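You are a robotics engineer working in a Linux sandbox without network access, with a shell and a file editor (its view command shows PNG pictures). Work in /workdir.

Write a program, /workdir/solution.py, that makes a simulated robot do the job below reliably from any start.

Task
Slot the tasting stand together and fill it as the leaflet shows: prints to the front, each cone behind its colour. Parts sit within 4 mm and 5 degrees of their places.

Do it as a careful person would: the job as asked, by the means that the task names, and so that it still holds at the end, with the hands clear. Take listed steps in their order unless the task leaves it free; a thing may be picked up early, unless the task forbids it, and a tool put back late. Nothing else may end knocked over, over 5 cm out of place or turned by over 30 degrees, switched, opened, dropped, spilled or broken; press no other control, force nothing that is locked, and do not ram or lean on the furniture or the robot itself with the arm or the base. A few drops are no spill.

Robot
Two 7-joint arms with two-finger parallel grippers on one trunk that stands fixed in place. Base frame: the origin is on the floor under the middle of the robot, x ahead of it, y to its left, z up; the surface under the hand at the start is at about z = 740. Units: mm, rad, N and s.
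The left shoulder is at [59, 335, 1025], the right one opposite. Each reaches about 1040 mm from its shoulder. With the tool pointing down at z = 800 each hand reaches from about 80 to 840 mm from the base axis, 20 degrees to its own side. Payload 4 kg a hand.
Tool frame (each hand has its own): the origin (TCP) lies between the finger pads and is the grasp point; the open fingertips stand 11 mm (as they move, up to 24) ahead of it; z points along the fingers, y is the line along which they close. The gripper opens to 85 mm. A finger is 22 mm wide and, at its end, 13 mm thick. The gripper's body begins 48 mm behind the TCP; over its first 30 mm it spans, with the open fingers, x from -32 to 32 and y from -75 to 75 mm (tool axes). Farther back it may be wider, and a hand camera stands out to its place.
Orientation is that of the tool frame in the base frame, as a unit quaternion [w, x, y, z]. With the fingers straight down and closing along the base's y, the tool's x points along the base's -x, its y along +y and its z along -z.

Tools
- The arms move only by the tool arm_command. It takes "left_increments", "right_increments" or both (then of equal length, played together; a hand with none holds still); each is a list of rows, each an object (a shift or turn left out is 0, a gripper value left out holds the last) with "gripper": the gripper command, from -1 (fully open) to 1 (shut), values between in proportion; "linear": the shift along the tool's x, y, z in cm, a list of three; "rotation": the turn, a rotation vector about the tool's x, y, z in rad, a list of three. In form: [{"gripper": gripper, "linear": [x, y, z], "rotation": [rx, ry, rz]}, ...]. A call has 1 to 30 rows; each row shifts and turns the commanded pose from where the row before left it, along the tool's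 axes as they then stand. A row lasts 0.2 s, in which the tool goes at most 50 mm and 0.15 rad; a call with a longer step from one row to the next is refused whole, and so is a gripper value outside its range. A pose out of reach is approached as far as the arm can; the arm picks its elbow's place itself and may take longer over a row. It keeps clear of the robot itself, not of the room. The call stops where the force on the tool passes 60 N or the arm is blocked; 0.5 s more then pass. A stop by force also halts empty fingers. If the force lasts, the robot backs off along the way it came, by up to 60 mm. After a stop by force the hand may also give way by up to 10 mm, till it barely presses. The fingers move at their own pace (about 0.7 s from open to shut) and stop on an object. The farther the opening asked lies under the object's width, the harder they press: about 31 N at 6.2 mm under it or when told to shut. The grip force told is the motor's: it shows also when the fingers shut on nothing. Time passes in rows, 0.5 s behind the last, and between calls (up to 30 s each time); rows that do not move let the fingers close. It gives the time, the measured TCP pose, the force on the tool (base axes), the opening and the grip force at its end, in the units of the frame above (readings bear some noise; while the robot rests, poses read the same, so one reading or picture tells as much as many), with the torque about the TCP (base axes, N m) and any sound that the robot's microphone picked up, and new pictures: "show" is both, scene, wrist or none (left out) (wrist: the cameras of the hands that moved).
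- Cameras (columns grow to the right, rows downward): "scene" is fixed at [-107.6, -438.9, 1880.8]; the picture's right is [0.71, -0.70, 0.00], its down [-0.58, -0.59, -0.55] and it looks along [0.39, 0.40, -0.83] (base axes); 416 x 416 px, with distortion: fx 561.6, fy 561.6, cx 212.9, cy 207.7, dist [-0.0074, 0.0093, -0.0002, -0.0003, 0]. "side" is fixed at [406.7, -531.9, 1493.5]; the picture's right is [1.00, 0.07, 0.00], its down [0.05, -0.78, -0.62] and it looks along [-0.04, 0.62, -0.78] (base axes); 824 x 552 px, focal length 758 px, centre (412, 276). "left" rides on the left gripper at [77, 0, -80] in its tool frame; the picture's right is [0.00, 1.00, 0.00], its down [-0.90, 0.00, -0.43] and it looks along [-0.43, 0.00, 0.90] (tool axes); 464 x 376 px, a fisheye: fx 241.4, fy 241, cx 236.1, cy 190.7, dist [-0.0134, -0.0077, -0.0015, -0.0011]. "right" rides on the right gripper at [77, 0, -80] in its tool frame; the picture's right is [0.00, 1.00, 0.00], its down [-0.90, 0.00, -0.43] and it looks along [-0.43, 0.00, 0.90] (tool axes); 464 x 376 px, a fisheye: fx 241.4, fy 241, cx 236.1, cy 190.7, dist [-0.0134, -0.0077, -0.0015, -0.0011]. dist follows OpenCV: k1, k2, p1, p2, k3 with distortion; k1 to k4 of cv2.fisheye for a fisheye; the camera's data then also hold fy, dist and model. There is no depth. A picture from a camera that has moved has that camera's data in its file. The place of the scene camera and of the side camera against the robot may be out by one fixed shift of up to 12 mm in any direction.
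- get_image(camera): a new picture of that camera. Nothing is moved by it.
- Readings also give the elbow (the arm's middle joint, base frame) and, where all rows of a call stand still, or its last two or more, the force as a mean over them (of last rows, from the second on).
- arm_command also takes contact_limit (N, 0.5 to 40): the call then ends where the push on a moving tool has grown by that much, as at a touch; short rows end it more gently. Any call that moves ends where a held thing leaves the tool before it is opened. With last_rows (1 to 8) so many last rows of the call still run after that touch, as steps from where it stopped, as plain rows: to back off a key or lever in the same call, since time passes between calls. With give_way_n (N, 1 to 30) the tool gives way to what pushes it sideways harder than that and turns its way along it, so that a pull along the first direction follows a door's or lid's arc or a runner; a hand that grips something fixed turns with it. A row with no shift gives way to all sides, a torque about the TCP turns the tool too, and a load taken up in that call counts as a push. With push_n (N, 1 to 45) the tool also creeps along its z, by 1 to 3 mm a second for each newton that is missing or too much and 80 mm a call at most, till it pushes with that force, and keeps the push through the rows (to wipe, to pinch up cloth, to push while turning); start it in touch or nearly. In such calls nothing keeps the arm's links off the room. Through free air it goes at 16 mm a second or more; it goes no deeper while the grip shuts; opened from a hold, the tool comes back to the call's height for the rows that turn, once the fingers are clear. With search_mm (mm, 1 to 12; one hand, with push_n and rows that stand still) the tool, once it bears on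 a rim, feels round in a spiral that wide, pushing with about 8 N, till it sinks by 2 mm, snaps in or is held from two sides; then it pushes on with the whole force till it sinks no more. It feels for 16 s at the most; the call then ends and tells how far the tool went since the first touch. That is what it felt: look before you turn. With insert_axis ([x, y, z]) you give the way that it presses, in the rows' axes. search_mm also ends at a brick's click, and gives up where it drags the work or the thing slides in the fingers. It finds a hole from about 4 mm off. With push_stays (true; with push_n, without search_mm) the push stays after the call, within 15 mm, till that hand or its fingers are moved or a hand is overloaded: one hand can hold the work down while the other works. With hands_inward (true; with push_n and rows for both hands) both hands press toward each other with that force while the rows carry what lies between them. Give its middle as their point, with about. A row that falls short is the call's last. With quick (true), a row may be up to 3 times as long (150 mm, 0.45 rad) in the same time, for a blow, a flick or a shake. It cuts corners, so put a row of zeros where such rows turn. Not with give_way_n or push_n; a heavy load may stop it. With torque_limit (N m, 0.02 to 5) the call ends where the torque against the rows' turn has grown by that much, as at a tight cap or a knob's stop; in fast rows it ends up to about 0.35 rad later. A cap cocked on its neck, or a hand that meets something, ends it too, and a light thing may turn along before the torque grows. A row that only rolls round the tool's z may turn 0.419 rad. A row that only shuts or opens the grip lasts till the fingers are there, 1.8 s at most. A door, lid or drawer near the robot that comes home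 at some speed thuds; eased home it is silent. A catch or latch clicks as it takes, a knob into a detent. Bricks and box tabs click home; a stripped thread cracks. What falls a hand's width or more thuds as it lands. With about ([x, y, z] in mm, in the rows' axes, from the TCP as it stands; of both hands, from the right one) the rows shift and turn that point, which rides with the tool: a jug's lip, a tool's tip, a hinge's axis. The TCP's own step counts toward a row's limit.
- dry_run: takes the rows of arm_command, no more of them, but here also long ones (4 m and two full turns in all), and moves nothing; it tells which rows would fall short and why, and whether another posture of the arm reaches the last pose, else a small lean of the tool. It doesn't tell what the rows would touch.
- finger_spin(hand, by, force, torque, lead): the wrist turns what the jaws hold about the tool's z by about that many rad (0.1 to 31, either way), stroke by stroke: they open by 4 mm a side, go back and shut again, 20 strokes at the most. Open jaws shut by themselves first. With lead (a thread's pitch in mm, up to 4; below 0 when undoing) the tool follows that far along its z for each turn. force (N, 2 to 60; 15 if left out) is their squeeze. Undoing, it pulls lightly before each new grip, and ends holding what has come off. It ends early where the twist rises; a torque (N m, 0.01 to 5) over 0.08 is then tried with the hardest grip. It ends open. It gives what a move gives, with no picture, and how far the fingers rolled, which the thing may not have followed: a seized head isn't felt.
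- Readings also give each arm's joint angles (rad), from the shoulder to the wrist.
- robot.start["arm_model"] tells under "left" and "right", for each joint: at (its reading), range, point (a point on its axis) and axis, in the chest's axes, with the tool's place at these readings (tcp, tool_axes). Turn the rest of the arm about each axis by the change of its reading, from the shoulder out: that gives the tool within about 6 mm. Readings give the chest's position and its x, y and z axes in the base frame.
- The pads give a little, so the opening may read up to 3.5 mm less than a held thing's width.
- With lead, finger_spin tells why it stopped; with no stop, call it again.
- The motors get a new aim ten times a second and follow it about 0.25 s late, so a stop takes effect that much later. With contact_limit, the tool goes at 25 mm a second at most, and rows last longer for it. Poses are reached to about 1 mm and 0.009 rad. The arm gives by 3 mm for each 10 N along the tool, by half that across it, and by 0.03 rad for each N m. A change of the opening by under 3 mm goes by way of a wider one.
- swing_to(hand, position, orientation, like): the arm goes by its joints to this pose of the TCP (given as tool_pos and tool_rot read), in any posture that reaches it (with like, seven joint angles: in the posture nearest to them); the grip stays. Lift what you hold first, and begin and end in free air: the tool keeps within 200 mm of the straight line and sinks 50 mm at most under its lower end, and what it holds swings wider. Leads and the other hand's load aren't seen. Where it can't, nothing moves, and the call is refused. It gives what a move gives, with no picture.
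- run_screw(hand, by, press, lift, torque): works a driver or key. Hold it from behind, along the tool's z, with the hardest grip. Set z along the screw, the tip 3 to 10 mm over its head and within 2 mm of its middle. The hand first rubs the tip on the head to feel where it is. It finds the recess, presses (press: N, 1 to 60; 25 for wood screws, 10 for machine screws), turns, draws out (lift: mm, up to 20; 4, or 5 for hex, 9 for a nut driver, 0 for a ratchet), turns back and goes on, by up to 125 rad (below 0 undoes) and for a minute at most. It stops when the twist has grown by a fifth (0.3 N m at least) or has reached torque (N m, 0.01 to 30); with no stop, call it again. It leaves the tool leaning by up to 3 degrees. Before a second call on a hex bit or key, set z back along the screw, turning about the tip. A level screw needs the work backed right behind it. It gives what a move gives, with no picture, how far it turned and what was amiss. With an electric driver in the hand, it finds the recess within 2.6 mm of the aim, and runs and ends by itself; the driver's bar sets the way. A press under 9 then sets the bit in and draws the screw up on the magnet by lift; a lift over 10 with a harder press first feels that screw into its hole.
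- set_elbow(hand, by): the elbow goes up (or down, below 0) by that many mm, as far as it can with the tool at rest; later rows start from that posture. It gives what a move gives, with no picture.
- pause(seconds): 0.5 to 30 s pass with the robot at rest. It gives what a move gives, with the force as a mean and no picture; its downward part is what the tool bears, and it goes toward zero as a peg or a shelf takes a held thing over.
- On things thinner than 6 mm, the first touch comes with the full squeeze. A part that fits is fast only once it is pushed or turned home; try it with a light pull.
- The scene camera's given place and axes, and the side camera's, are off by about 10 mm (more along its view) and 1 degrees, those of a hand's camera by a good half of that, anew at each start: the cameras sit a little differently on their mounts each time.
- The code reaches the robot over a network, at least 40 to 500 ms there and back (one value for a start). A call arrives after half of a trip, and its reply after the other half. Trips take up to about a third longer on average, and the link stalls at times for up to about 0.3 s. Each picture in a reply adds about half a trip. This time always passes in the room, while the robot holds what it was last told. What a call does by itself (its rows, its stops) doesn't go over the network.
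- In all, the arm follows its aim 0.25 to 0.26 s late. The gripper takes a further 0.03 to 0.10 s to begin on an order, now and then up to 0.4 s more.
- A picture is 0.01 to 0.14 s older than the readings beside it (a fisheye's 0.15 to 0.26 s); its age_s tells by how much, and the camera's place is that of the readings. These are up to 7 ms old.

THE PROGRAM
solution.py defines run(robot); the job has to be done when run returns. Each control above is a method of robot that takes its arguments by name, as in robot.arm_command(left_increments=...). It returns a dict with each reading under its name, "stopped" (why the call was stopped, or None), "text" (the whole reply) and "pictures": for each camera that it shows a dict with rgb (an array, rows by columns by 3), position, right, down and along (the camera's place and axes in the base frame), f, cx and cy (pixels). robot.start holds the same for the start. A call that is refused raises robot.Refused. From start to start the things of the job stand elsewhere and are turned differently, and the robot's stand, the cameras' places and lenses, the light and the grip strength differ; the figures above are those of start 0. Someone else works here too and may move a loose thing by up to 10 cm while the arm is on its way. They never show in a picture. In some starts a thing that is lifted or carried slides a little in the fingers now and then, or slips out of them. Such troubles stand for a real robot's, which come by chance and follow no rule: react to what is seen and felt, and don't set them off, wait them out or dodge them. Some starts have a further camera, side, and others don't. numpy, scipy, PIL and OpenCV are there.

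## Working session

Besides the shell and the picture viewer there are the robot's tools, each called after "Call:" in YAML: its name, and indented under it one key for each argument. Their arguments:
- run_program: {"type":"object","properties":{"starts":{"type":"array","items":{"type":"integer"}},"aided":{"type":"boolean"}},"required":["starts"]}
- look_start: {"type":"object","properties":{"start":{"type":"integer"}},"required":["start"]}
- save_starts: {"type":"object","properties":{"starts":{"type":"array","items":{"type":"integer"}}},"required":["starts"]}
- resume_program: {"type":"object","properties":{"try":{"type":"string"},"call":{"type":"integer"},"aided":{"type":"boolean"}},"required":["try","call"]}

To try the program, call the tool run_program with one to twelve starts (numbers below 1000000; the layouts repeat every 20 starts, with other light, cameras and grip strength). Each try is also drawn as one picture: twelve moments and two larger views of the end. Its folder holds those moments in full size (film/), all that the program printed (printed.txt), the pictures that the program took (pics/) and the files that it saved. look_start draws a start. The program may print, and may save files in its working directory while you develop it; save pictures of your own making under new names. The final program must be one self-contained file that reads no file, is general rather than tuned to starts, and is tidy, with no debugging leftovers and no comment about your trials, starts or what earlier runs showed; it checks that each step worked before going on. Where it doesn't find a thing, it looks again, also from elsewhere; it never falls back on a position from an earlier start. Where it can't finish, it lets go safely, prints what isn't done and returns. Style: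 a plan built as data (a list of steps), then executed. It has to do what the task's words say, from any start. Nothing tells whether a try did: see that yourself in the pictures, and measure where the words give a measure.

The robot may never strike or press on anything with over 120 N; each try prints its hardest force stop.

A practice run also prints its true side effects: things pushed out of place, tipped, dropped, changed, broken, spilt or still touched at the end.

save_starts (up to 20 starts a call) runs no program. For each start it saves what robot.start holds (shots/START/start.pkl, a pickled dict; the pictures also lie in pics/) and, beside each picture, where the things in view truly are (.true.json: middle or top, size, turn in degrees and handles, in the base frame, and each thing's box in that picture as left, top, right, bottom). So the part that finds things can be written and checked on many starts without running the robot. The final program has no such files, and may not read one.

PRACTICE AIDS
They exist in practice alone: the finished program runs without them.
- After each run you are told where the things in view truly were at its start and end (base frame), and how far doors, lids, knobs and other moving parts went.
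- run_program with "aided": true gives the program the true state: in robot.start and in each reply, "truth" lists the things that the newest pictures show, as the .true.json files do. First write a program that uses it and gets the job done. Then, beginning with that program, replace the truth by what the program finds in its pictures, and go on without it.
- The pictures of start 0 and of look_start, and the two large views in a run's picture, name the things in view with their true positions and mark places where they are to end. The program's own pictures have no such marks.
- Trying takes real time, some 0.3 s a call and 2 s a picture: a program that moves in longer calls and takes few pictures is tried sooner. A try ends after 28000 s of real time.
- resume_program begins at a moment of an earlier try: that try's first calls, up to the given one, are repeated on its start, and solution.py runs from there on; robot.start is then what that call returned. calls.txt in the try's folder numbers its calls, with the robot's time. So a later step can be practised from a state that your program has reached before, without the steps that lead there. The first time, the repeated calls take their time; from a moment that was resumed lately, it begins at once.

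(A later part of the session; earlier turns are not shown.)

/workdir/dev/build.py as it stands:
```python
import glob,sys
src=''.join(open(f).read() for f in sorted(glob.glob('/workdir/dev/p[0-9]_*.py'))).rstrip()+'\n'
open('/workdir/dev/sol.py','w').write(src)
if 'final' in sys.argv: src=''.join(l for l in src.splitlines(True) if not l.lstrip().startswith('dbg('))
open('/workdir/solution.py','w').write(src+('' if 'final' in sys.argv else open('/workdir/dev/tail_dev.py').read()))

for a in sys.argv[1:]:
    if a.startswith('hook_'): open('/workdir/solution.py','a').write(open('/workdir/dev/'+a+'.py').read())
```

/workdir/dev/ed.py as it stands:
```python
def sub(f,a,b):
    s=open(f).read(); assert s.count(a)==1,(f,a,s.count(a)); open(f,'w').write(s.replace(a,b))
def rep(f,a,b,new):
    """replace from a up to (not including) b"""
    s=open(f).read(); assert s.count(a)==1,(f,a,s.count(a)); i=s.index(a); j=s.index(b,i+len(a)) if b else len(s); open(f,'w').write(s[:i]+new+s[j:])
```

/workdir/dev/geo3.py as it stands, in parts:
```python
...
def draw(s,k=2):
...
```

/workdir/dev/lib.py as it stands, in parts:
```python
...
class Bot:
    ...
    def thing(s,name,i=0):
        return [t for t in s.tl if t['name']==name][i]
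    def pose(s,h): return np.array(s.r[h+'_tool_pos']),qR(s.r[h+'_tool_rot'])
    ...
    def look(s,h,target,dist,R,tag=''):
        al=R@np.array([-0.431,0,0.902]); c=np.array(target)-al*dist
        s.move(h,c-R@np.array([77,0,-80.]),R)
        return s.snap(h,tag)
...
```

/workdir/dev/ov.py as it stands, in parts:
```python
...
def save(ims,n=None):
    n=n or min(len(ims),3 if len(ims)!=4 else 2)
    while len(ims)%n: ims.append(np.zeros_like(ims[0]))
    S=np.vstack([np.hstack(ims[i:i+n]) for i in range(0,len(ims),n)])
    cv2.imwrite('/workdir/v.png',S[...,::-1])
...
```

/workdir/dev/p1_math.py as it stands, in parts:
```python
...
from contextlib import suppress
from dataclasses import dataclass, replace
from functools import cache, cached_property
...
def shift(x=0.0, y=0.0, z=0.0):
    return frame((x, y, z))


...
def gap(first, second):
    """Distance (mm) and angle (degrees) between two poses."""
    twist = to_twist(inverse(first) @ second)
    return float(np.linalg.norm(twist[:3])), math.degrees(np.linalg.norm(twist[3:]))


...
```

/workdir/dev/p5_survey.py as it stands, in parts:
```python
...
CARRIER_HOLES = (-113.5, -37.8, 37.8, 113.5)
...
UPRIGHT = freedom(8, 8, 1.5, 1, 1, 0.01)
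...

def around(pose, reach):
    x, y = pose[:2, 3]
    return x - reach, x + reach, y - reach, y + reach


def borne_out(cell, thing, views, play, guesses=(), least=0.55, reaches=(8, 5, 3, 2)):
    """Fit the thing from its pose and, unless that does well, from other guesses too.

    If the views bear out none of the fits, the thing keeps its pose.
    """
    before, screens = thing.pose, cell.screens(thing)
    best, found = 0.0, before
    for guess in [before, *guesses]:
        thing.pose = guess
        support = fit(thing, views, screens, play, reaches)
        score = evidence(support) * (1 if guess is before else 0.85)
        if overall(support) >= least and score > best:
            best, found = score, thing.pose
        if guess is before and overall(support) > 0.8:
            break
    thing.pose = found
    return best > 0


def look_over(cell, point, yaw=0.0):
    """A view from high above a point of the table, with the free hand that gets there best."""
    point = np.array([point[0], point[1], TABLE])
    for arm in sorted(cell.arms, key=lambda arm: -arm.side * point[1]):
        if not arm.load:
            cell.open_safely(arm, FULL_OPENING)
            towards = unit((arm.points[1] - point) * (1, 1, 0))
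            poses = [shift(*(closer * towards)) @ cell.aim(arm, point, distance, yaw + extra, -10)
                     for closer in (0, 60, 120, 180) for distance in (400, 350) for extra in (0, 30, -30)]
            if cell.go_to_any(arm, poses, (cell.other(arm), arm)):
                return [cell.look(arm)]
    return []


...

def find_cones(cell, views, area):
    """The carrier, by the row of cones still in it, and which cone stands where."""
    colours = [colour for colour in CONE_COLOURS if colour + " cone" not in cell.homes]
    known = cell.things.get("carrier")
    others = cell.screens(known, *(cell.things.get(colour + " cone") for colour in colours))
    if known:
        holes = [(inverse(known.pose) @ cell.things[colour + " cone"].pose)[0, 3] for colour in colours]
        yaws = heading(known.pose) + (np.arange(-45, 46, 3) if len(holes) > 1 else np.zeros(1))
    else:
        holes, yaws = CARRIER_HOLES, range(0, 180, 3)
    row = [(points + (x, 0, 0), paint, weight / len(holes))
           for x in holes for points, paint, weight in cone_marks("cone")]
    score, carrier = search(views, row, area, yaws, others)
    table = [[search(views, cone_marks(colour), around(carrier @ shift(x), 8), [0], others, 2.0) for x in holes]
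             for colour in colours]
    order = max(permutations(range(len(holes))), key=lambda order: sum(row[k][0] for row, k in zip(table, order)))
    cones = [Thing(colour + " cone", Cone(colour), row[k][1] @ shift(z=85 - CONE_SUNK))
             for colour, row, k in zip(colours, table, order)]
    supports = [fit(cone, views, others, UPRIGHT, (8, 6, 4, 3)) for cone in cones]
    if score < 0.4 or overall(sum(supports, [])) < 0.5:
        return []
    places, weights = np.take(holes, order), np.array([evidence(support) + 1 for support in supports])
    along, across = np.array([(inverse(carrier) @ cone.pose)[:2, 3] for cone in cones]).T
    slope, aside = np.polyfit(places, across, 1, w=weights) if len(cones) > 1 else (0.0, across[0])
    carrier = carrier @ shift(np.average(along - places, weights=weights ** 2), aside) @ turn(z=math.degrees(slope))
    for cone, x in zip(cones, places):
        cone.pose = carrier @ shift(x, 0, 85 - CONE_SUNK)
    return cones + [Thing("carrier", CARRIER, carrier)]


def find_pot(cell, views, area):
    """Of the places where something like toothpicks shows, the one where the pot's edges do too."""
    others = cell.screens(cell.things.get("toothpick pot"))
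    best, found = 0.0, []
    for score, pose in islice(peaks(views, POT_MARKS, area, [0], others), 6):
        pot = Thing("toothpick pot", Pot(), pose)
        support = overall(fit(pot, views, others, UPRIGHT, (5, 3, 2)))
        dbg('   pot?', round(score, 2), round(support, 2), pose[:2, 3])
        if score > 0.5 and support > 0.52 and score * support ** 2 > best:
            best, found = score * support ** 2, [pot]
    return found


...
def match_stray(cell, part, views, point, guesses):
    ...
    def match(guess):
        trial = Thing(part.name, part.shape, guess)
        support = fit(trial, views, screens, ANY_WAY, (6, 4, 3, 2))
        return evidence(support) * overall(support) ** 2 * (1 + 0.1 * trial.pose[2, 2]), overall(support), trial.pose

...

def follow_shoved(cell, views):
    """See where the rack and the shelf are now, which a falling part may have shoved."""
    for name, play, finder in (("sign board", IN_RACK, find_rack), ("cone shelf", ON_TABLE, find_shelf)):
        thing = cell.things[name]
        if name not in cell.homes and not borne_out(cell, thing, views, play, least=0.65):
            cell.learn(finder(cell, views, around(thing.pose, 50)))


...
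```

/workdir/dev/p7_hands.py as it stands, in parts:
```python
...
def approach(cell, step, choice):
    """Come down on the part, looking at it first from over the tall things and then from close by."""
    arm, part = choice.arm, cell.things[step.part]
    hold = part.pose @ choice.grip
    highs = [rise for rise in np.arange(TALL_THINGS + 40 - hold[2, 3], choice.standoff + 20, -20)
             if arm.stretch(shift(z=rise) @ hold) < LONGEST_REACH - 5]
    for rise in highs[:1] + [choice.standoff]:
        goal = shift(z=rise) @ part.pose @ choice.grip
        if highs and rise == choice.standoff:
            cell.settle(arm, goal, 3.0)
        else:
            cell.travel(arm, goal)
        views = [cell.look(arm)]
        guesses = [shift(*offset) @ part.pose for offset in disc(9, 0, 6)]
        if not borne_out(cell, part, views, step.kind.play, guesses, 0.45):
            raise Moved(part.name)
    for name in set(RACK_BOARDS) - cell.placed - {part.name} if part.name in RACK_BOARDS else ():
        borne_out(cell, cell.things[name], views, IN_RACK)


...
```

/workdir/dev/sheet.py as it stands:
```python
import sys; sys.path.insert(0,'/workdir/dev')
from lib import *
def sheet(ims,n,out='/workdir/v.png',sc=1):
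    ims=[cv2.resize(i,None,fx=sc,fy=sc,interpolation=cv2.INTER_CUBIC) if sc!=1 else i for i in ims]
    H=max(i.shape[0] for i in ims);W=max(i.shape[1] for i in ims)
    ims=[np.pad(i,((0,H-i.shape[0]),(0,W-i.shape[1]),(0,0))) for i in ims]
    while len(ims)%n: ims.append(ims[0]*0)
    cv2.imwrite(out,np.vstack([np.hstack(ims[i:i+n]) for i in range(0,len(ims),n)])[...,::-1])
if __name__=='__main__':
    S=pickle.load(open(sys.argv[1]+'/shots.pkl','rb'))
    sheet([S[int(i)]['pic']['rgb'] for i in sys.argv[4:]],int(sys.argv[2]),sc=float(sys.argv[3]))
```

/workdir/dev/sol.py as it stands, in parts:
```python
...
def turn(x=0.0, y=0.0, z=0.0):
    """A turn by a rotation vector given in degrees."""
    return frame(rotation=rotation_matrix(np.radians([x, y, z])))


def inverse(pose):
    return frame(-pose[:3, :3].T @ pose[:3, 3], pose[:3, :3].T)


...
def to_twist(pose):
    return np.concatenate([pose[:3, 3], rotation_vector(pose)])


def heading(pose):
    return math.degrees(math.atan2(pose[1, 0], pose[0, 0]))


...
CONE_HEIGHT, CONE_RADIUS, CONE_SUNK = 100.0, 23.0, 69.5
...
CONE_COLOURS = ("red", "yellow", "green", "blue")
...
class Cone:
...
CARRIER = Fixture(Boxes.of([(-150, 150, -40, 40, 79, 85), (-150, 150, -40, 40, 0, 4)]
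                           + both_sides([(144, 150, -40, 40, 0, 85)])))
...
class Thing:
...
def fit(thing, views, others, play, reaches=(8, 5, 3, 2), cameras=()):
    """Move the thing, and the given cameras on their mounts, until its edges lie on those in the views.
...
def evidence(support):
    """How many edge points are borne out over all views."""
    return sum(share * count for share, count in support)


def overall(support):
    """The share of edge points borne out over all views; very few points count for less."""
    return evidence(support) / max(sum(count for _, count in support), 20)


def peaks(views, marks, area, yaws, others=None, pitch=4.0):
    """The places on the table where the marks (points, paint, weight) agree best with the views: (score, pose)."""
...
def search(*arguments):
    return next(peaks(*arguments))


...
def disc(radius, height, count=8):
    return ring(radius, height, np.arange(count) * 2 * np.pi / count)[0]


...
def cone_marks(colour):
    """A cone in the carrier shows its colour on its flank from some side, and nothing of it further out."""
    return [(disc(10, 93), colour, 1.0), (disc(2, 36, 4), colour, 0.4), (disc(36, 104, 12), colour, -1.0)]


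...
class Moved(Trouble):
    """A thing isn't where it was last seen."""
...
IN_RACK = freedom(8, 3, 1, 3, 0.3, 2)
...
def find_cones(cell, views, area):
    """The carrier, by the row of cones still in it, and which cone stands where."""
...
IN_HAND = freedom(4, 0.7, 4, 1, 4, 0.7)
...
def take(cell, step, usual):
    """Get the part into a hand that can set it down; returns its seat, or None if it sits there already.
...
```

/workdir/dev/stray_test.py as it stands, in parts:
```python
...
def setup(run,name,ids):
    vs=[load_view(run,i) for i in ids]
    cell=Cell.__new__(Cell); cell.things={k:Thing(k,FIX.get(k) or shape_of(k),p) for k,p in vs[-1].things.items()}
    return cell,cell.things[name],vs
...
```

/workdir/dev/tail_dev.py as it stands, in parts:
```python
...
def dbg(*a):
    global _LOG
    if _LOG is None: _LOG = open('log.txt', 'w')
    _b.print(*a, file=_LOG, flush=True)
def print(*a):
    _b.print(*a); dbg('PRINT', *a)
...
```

```bash
cd /workdir/dev; mkdir -p bak/021; cp p[0-9]_*.py bak/021/; python3 - <<'E'
from ed import *
rep('p5_survey.py','def borne_out(','def look_over(','''def borne_out(cell, thing, views, play, guesses=(), least=0.55, reaches=(8, 5, 3, 2)):
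    """Fit the thing from its pose and, unless that does well, from other guesses too.

    A board's long edges fit anywhere along them, so a middling fit is also tried further along.
    If the views bear out none of the fits, the thing keeps its pose.
    """
    screens = cell.screens(thing)

    def match(guess):
        trial = Thing(thing.name, thing.shape, guess)
        support = fit(trial, views, screens, play, reaches)
        return Match(evidence(support) * (1 if guess is thing.pose else 0.85), overall(support), trial.pose)

    matches = [match(thing.pose)]
    if matches[0].share <= 0.8:
        matches += map(match, guesses)
    best = max((each for each in matches if each.share >= least), default=None)
    if best and best.share < 0.7 and isinstance(thing.shape, Board):
        slid = max(match(best.pose @ shift(x)) for x in range(-95, 96, 10))
        best = slid if slid.share > max(best.share + 0.1, 0.65) else best
    if best:
        thing.pose = best.pose
    return best is not None


''')
sub('p5_survey.py','''def around(pose, reach):''','''@dataclass(order=True)
class Match:
    score: float
    share: float        # of the edge points that are borne out
    pose: np.ndarray = field(compare=False)


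def around(pose, reach):''')
sub('p1_math.py','import dataclass, replace','import dataclass, field, replace')
rep('p5_survey.py','''        return evidence(support) * overall(support) ** 2 * (1 + 0.1''','def follow_shoved','''        share = overall(support)
        return Match(evidence(support) * share ** 2 * (1 + 0.1 * trial.pose[2, 2]), share, trial.pose)

    best = max(map(match, [*guesses, *(pose @ flip for pose in poses for flip in flips)]))
    best = max(best, *(match(best.pose @ shift(x)) for x in range(-36, 37, 9)))
    if best.share > 0.64:
        part.pose = best.pose
    return best.share > 0.64


''')
sub('p5_survey.py','''        holes, yaws = CARRIER_HOLES, range(0, 180, 3)
    row = [(points + (x, 0, 0), paint, weight / len(holes))
           for x in holes for points, paint, weight in cone_marks("cone")]
''','''        holes, yaws = CARRIER_HOLES, range(0, 180, 3)
    row = [(points + (x, 0, 0), paint, weight / len(holes)) for x, colour in zip(holes, colours)
           for points, paint, weight in cone_marks(colour if known else "cone")]
''')
sub('p7_hands.py','''        views = [cell.look(arm)]
        guesses = [shift(*offset) @ part.pose for offset in disc(9, 0, 6)]
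        if not borne_out(cell, part, views, step.kind.play, guesses, 0.45):
            raise Moved(part.name)
''','''        views, expected = [cell.look(arm)], part.pose
        guesses = [shift(*offset) @ expected for offset in disc(9, 0, 6)]
        if not borne_out(cell, part, views, step.kind.play, guesses, 0.45) or gap(expected, part.pose)[0] > 20:
            part.pose = expected
            raise Moved(part.name)
''')
E
python3 build.py; cat stray2.py | head -60; cat lib.py | head -60
```

```text
"""stray2.py PREFIX:key[:max] : finder with home guesses, caches into strays.pkl"""
from stray_test import *
import os
cache='/workdir/dev/strays2.pkl'; C=pickle.load(open(cache,'rb')) if os.path.exists(cache) else {}
def home_of(run,name):
    L=open(run+'/log.txt').read(); i=L.index('STEP '+name); v=int(re.search(r'look (\d+)',L[i:])[1]); return load_view(run,v).things[name]
if __name__=='__main__':
  for spec in sys.argv[1:]:
    prefix,key,mx=(spec+'::').split(':')[:3]; seen={}
    for run,name,ids,pt in cases(prefix):
        if key not in name or not (run.endswith(prefix) or 'start' not in prefix): continue
        seen[run,name]=seen.get((run,name),0)+1
        if seen[run,name]>int(mx or 1): continue
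        cell,part,vs=setup(run,name,ids); cell.random=np.random.default_rng(0); t=time.time(); home=home_of(run,name)
        best=[]
        ok=match_stray(cell,part,vs,pt,[home@shift(x) for x in range(-36,37,12)])
        s=fit(Thing(name,part.shape,part.pose),vs,cell.screens(part).grown(3),ANY_WAY,(2,))
        C[run,name,tuple(ids)]=part.pose if ok else None; pickle.dump(C,open(cache,'wb'))
        print(run[-11:],name,ok,*((part.boxes().corners.mean((0,1)).round(),part.pose[:3,2],'%.2f/%d'%(overall(s),evidence(s))) if ok else ()),'%.0fs'%(time.time()-t),flush=True)
import numpy as np, pickle, time, cv2
from scipy.spatial.transform import Rotation as Rot
def qR(q): return Rot.from_quat([q[1],q[2],q[3],q[0]]).as_matrix()
def Rq(R):
    q=Rot.from_matrix(R).as_quat(); return [float(q[3]),float(q[0]),float(q[1]),float(q[2])]
def rv(v): return Rot.from_rotvec(v).as_matrix()
def Rz(a): return rv([0,0,a])
DOWN=np.diag([-1.,1,-1])
def down(yaw=0,pitch=0,roll=0):
    # yaw deg about z; pitch>0: fingers lean towards the heading
    return Rz(np.radians(yaw))@rv([0,-np.radians(pitch),0])@rv([np.radians(roll),0,0])@DOWN
class Bot:
    def __init__(s,robot):
        s.robot=robot; s.r=robot.start; s.shots=[]
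        s.truth={}; s.note(robot.start)
    def note(s,r):
        if 'left_tool_pos' in r: s.r=r
        if 'truth' in r: s.tl=r['truth']
        return r
    def thing(s,name,i=0):
        return [t for t in s.tl if t['name']==name][i]
    def pose(s,h): return np.array(s.r[h+'_tool_pos']),qR(s.r[h+'_tool_rot'])
    def rows(s,p0,R0,p1,R1,step=40,turn=0.14):
        w=Rot.from_matrix(R0.T@R1).as_rotvec()
        n=max(1,int(np.ceil(np.linalg.norm(p1-p0)/step)),int(np.ceil(np.linalg.norm(w)/turn)))
        out=[];R=R0
        for i in range(n):
            out.append({'linear':(R.T@(p1-p0)/n/10).tolist(),'rotation':(w/n).tolist()}); R=R@rv(w/n)
        return out
    def move(s,h,p,R=None,step=40,grip=None,**kw):
        p0,R0=s.pose(h); R=R0 if R is None else R
        rows=s.rows(p0,R0,np.array(p,float),R,step)
        if grip is not None: rows[0]['gripper']=grip
        for i in range(0,len(rows),30):
            r=s.note(s.robot.arm_command(**{h+'_increments':rows[i:i+30]},**kw))
            if r['stopped']: print('STOP',r['stopped']); break
        p1,R1=s.pose(h)
        print(h,'to',np.round(p,1),'err',np.round(p1-p,1),np.round(Rot.from_matrix(R1@R.T).as_rotvec(),3),'F',r[h+'_force'],'w',r[h+'_grip_width'],'q',r[h+'_joint angles'])
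        return r
    def grip(s,h,g,n=1):
        r=s.note(s.robot.arm_command(**{h+'_increments':[{'gripper':g}]*n}))
        print('grip',r[h+'_grip_width'],r[h+'_grasp_force'],r[h+'_force'],r[h+'_torque'])
        return r
    def snap(s,cam,tag=''):
        r=s.robot.get_image(camera=cam); s.note(r)
        pic=r['pictures'][cam]
        s.shots.append(dict(tag=tag,cam=cam,pic=pic,read={k:v for k,v in s.r.items() if k not in('pictures','text')},truth=r.get('truth')))
        pickle.dump(s.shots,open('shots.pkl','wb'))
        return pic
    def look(s,h,target,dist,R,tag=''):
        al=R@np.array([-0.431,0,0.902]); c=np.array(target)-al*dist
        s.move(h,c-R@np.array([77,0,-80.]),R)
        return s.snap(h,tag)
def project(pic,P):
    d=np.asarray(P,float)-pic['position']
    x=d@pic['right'];y=d@pic['down'];z=d@pic['along']
    if pic.get('model')=='fisheye':
        r=np.hypot(x,y)+1e-9; t=np.arctan2(r,z);k=pic['dist'];t2=t*t
        td=t*(1+t2*(k[0]+t2*(k[1]+t2*(k[2]+t2*k[3]))))
        return np.stack([pic['f']*td*x/r+pic['cx'],pic['fy']*td*y/r+pic['cy']],-1)
```

```bash
cd /workdir/dev; cat stray_test.py; cat ov.py | head -40
```

```text
from ov import *
import sol,re,types
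np.set_printoptions(suppress=True,precision=2,linewidth=200); sol.dbg=lambda *a:None
FIX={'rack':RACK,'shelf rest':SHELF_REST,'carrier':CARRIER,'leaflet':LEAFLET}
def cases(prefix):
    for run in sorted(glob.glob('/workdir/runs/%s*'%prefix)):
        for l in open(run+'/log.txt'):
            m=re.match(r'STRAY (.*) \[([\d, ]+)\] \[(.*)\]',l)
            if m: yield run,m[1],eval('['+m[2]+']'),np.array(m[3].split(),float)
def setup(run,name,ids):
    vs=[load_view(run,i) for i in ids]
    cell=Cell.__new__(Cell); cell.things={k:Thing(k,FIX.get(k) or shape_of(k),p) for k,p in vs[-1].things.items()}
    return cell,cell.things[name],vs
if __name__=='__main__':
    ims=[]
    for spec in sys.argv[1:]:
        prefix,key=spec.split(':')
        for run,name,ids,pt in cases(prefix):
            if key not in name or not (run.endswith(prefix) or 'start' not in prefix): continue
            cell,part,vs=setup(run,name,ids); t=time.time(); ok=match_stray(cell,part,vs,pt,[])
            s=fit(Thing(name,part.shape,part.pose),vs,cell.screens(part),ANY_WAY,(2,))
            print(run[-11:],name,ok,part.boxes().corners.mean((0,1)),part.pose[:3,2],' '.join('%.2f/%d'%x for x in s),'%.0fs'%(time.time()-t),flush=True)
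            ims+=[draw(v,[(part,(0,255,255))],cell.screens(part),size=330,pad=35) for v in vs]
    save(ims,4)
"""overlay: python3 ov.py RUN FIT [views...]  -> v.png (crop round the thing, zoomed)"""
import sys,pickle,glob,time
sys.path.insert(0,'/workdir/dev')
from sol import *
from sheet import sheet
def shape_of(name):
    if 'side' in name: return SIDE
    if 'rail' in name: return make_rail(CONE_COLOURS)
    if 'sign' in name: return SIGN
    if name=='cone shelf': return SHELF
    if name=='plinth': return PLINTH
    if 'pot' in name: return Pot()
    if name.endswith('cone'): return Cone(name.split()[0])
def rundir(r):
    g=sorted(glob.glob('/workdir/runs/%s*'%r)); return g[0]
def load_view(run,i,offset=None):
    d=pickle.load(open('%s/views/%03d.pkl'%(run,i),'rb'))
    c=Camera(); c.offset=d['offset'] if offset is None else offset; c.white=d['white']
    v=View(c,d['pic']); v.robot=Boxes(*d['robot']); v.id=i; v.things=d['things']; v.hand=d['hand']; return v
def draw(v,items,others,Z=3,crop=True,size=640,pad=25):
    im=cv2.resize(np.clip(v.rgb,0,255).astype(np.uint8),None,fx=Z,fy=Z,interpolation=cv2.INTER_CUBIC)
    allp=[]
    for thing,col in items:
        e=visible_edges(v,thing,others)
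        if not len(e[0]): continue
        p=v.pixels(carry(thing.pose,e[0])); allp.append(p)
        for x,y in p: cv2.circle(im,(int((x+.5)*Z*4-2),int((y+.5)*Z*4-2)),5,col,-1,cv2.LINE_AA,2)
    if crop and allp:
        p=np.vstack(allp); a=np.maximum(p.min(0)-pad,0)*Z; b=(p.max(0)+pad)*Z
        im=im[int(a[1]):int(b[1]),int(a[0]):int(b[0])]
    s=size/max(im.shape[:2]); im=cv2.resize(im,None,fx=s,fy=s,interpolation=cv2.INTER_AREA if s<1 else cv2.INTER_CUBIC)
    out=np.zeros((size,size,3),np.uint8); out[:im.shape[0],:im.shape[1]]=im
    cv2.putText(out,str(v.id),(5,20),0,0.7,(255,0,255),2)
    return out
def save(ims,n=None):
    n=n or min(len(ims),3 if len(ims)!=4 else 2)
    while len(ims)%n: ims.append(np.zeros_like(ims[0]))
    S=np.vstack([np.hstack(ims[i:i+n]) for i in range(0,len(ims),n)])
    cv2.imwrite('/workdir/v.png',S[...,::-1])
if __name__=='__main__':
```

```bash
cd /workdir/dev; export OMP_NUM_THREADS=1; cat > t1.py <<'E'
from stray_test import *
run='/workdir/runs/021_start16'
cell,part,vs=setup(run,'sign board',[62]); e=part.pose; t=time.time()
print(borne_out(cell,part,vs,IN_RACK,[shift(*o)@e for o in disc(9,0,6)],0.45),to_twist(inverse(e)@part.pose),overall(fit(part,vs,cell.screens(part),IN_RACK,(2,))),time.time()-t)
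cell,part,vs=setup(run,'sign board',[63,64]); e=part.pose; t=time.time()
print(borne_out(cell,part,vs,IN_HAND,[],0.5),to_twist(inverse(e)@part.pose),overall(fit(part,vs,cell.screens(part),IN_RACK,(2,))),time.time()-t)
cell,part,vs=setup(run,'blue cone',[107,108,109]); e=part.pose; t=time.time()
cell.homes={c+' cone':None for c in ('red','yellow','green')}
f=find_cones(cell,vs,around(cell.things['carrier'].pose,170)); print([(t.name,t.pose[:3,3]) for t in f],e[:3,3])
E
python3 t1.py
```

```text
True [-28.99  12.23  -0.03   0.    -0.    -0.07] 0.9574468085106383 1.3171586990356445
True [-23.62   0.8    0.8    0.01  -0.    -0.01] 0.9161676646706587 1.8641023635864258
[] [ 518.17 -249.18  755.5 ]
```

```bash
cd /workdir/dev; export OMP_NUM_THREADS=1; cat > t1.py <<'E'
from stray_test import *
run='/workdir/runs/021_start16'
_s=sol.search
def s2(views,marks,*a):
    r=_s(views,marks,*a); print('search',marks[0][1],r[0],r[1][:3,3]); return r
sol.search=s2
_f=sol.fit
def f2(t,*a):
    r=_f(t,*a); print('fit',t.pose[:3,3],r); return r
sol.fit=f2
cell,part,vs=setup(run,'blue cone',[107,108,109]); e=part.pose; t=time.time()
cell.homes={c+' cone':None for c in ('red','yellow','green')}
f=find_cones(cell,vs,around(cell.things['carrier'].pose,170)); print([(t.name,t.pose[:3,3]) for t in f],e[:3,3], cell.things['carrier'].pose[:3,3])
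save([draw(v,[(part,(0,255,255))],cell.screens(part),size=460,crop=False) for v in vs])
E
python3 t1.py; grep -E "FOUND" ../runs/021_start16/log.txt
```

```text
search blue 0.6076986193656921 [669.81 -87.67 740.  ]
search blue 0.5814813375473022 [636.17 -95.18 740.  ]
fit [640.74 -93.88 755.52] [(0.4794520547945205, 73), (0.35526315789473684, 76), (0.29850746268656714, 67)]
[] [ 518.17 -249.18  755.5 ] [ 555.81 -245.67  740.  ]
FOUND sign board [609.45  50.63 869.34] [ 0.24 -0.15  0.96]
FOUND blue cone [ 548.6  -246.16  833.49] [ 0.01 -0.    1.  ]
```

View /workdir/v.png

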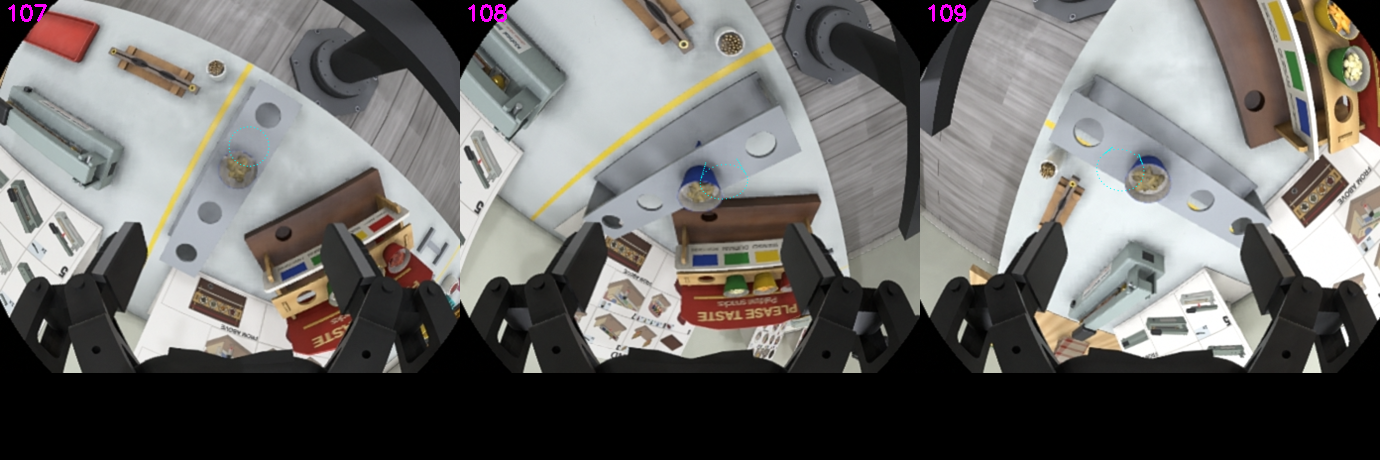

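```bash
cd /workdir/dev; export OMP_NUM_THREADS=1; python3 - <<'E'
from ed import *
rep('p5_survey.py','def find_cones(','def find_pot(','''def sort_cones(views, colours, places, others):
    """Which cone stands near which of the places: for each colour its place's index, the cone and its support."""
    table = [[search(views, cone_marks(colour), around(place, 8), [0], others, 2.0) for place in places]
             for colour in colours]
    order = max(permutations(range(len(places))), key=lambda order: sum(row[k][0] for row, k in zip(table, order)))
    cones = [Thing(colour + " cone", Cone(colour), row[k][1] @ shift(z=85 - CONE_SUNK))
             for colour, row, k in zip(colours, table, order)]
    return order, cones, [fit(cone, views, others, UPRIGHT, (8, 6, 4, 3)) for cone in cones]


def find_cones(cell, views, area):
    """The carrier, by the row of cones still in it, and which cone stands where."""
    colours = [colour for colour in CONE_COLOURS if colour + " cone" not in cell.homes]
    known = cell.things.get("carrier")
    others = cell.screens(known, *(cell.things.get(colour + " cone") for colour in colours))
    if known:
        holes = [(inverse(known.pose) @ cell.things[colour + " cone"].pose)[0, 3] for colour in colours]
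        yaws = heading(known.pose) + (np.arange(-45, 46, 3) if len(holes) > 1 else np.zeros(1))
    else:
        holes, yaws = CARRIER_HOLES, range(0, 180, 3)
    marks = [(points + (x, 0, 0), paint, weight / len(holes)) for x, colour in zip(holes, colours)
             for points, paint, weight in cone_marks(colour if known else "cone")]
    for score, carrier in islice(peaks(views, marks, area, yaws, others), 5):
        order, cones, supports = sort_cones(views, colours, [carrier @ shift(x) for x in holes], others)
        dbg('   cones?', round(score, 2), round(overall(sum(supports, [])), 2), carrier[:2, 3])
        if score > (0.2 if known else 0.4) and overall(sum(supports, [])) > 0.5:
            break
    else:
        return []
    places, weights = np.take(holes, order), np.array([evidence(support) + 1 for support in supports])
    along, across = np.array([(inverse(carrier) @ cone.pose)[:2, 3] for cone in cones]).T
    slope, aside = np.polyfit(places, across, 1, w=weights) if len(cones) > 1 else (0.0, across[0])
    carrier = carrier @ shift(np.average(along - places, weights=weights ** 2), aside) @ turn(z=math.degrees(slope))
    for cone, x in zip(cones, places):
        cone.pose = carrier @ shift(x, 0, 85 - CONE_SUNK)
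    return cones + [Thing("carrier", CARRIER, carrier)]


''')
E
python3 build.py; sed -i 's/^run=/sol.dbg=print\nrun=/' t1.py; python3 t1.py
```

```text
search blue 0.5814813375473022 [636.17 -95.18 740.  ]
fit [640.74 -93.88 755.52] [(0.4794520547945205, 73), (0.35526315789473684, 76), (0.29850746268656714, 67)]
   cones? 0.61 0.38 [669.81 -87.67]
search blue 0.33062389492988586 [ 542.17 -253.18  740.  ]
fit [ 548.29 -246.57  755.95] [(0.8611111111111112, 36), (0.717948717948718, 78), (0.6282051282051282, 78)]
   cones? 0.35 0.71 [ 577.81 -251.67]
[('blue cone', array([ 548.29, -246.57,  755.5 ])), ('carrier', array([ 585.92, -243.06,  740.  ]))] [ 518.17 -249.18  755.5 ] [ 555.81 -245.67  740.  ]
```

```bash
cd /workdir/dev; python3 - <<'E'
from ed import *
sub('p5_survey.py','if score > (0.2 if known else 0.4) and','if score > 0.25 and')
E
python3 build.py; tail -5 ../solution.py | cut -c1-100
```

```text
        c = _CELL[0]
        if c:
            for k, t in c.things.items(): dbg('END', k, _ps(t.pose))
            for a in c.arms: dbg('END mount', a.name, to_twist(a.camera.offset) * [1, 1, 1, 1e3, 1e3
        dbg('END real %.0fs cpu %.0fs' % (time.time() - _T0[0], time.process_time()))
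```

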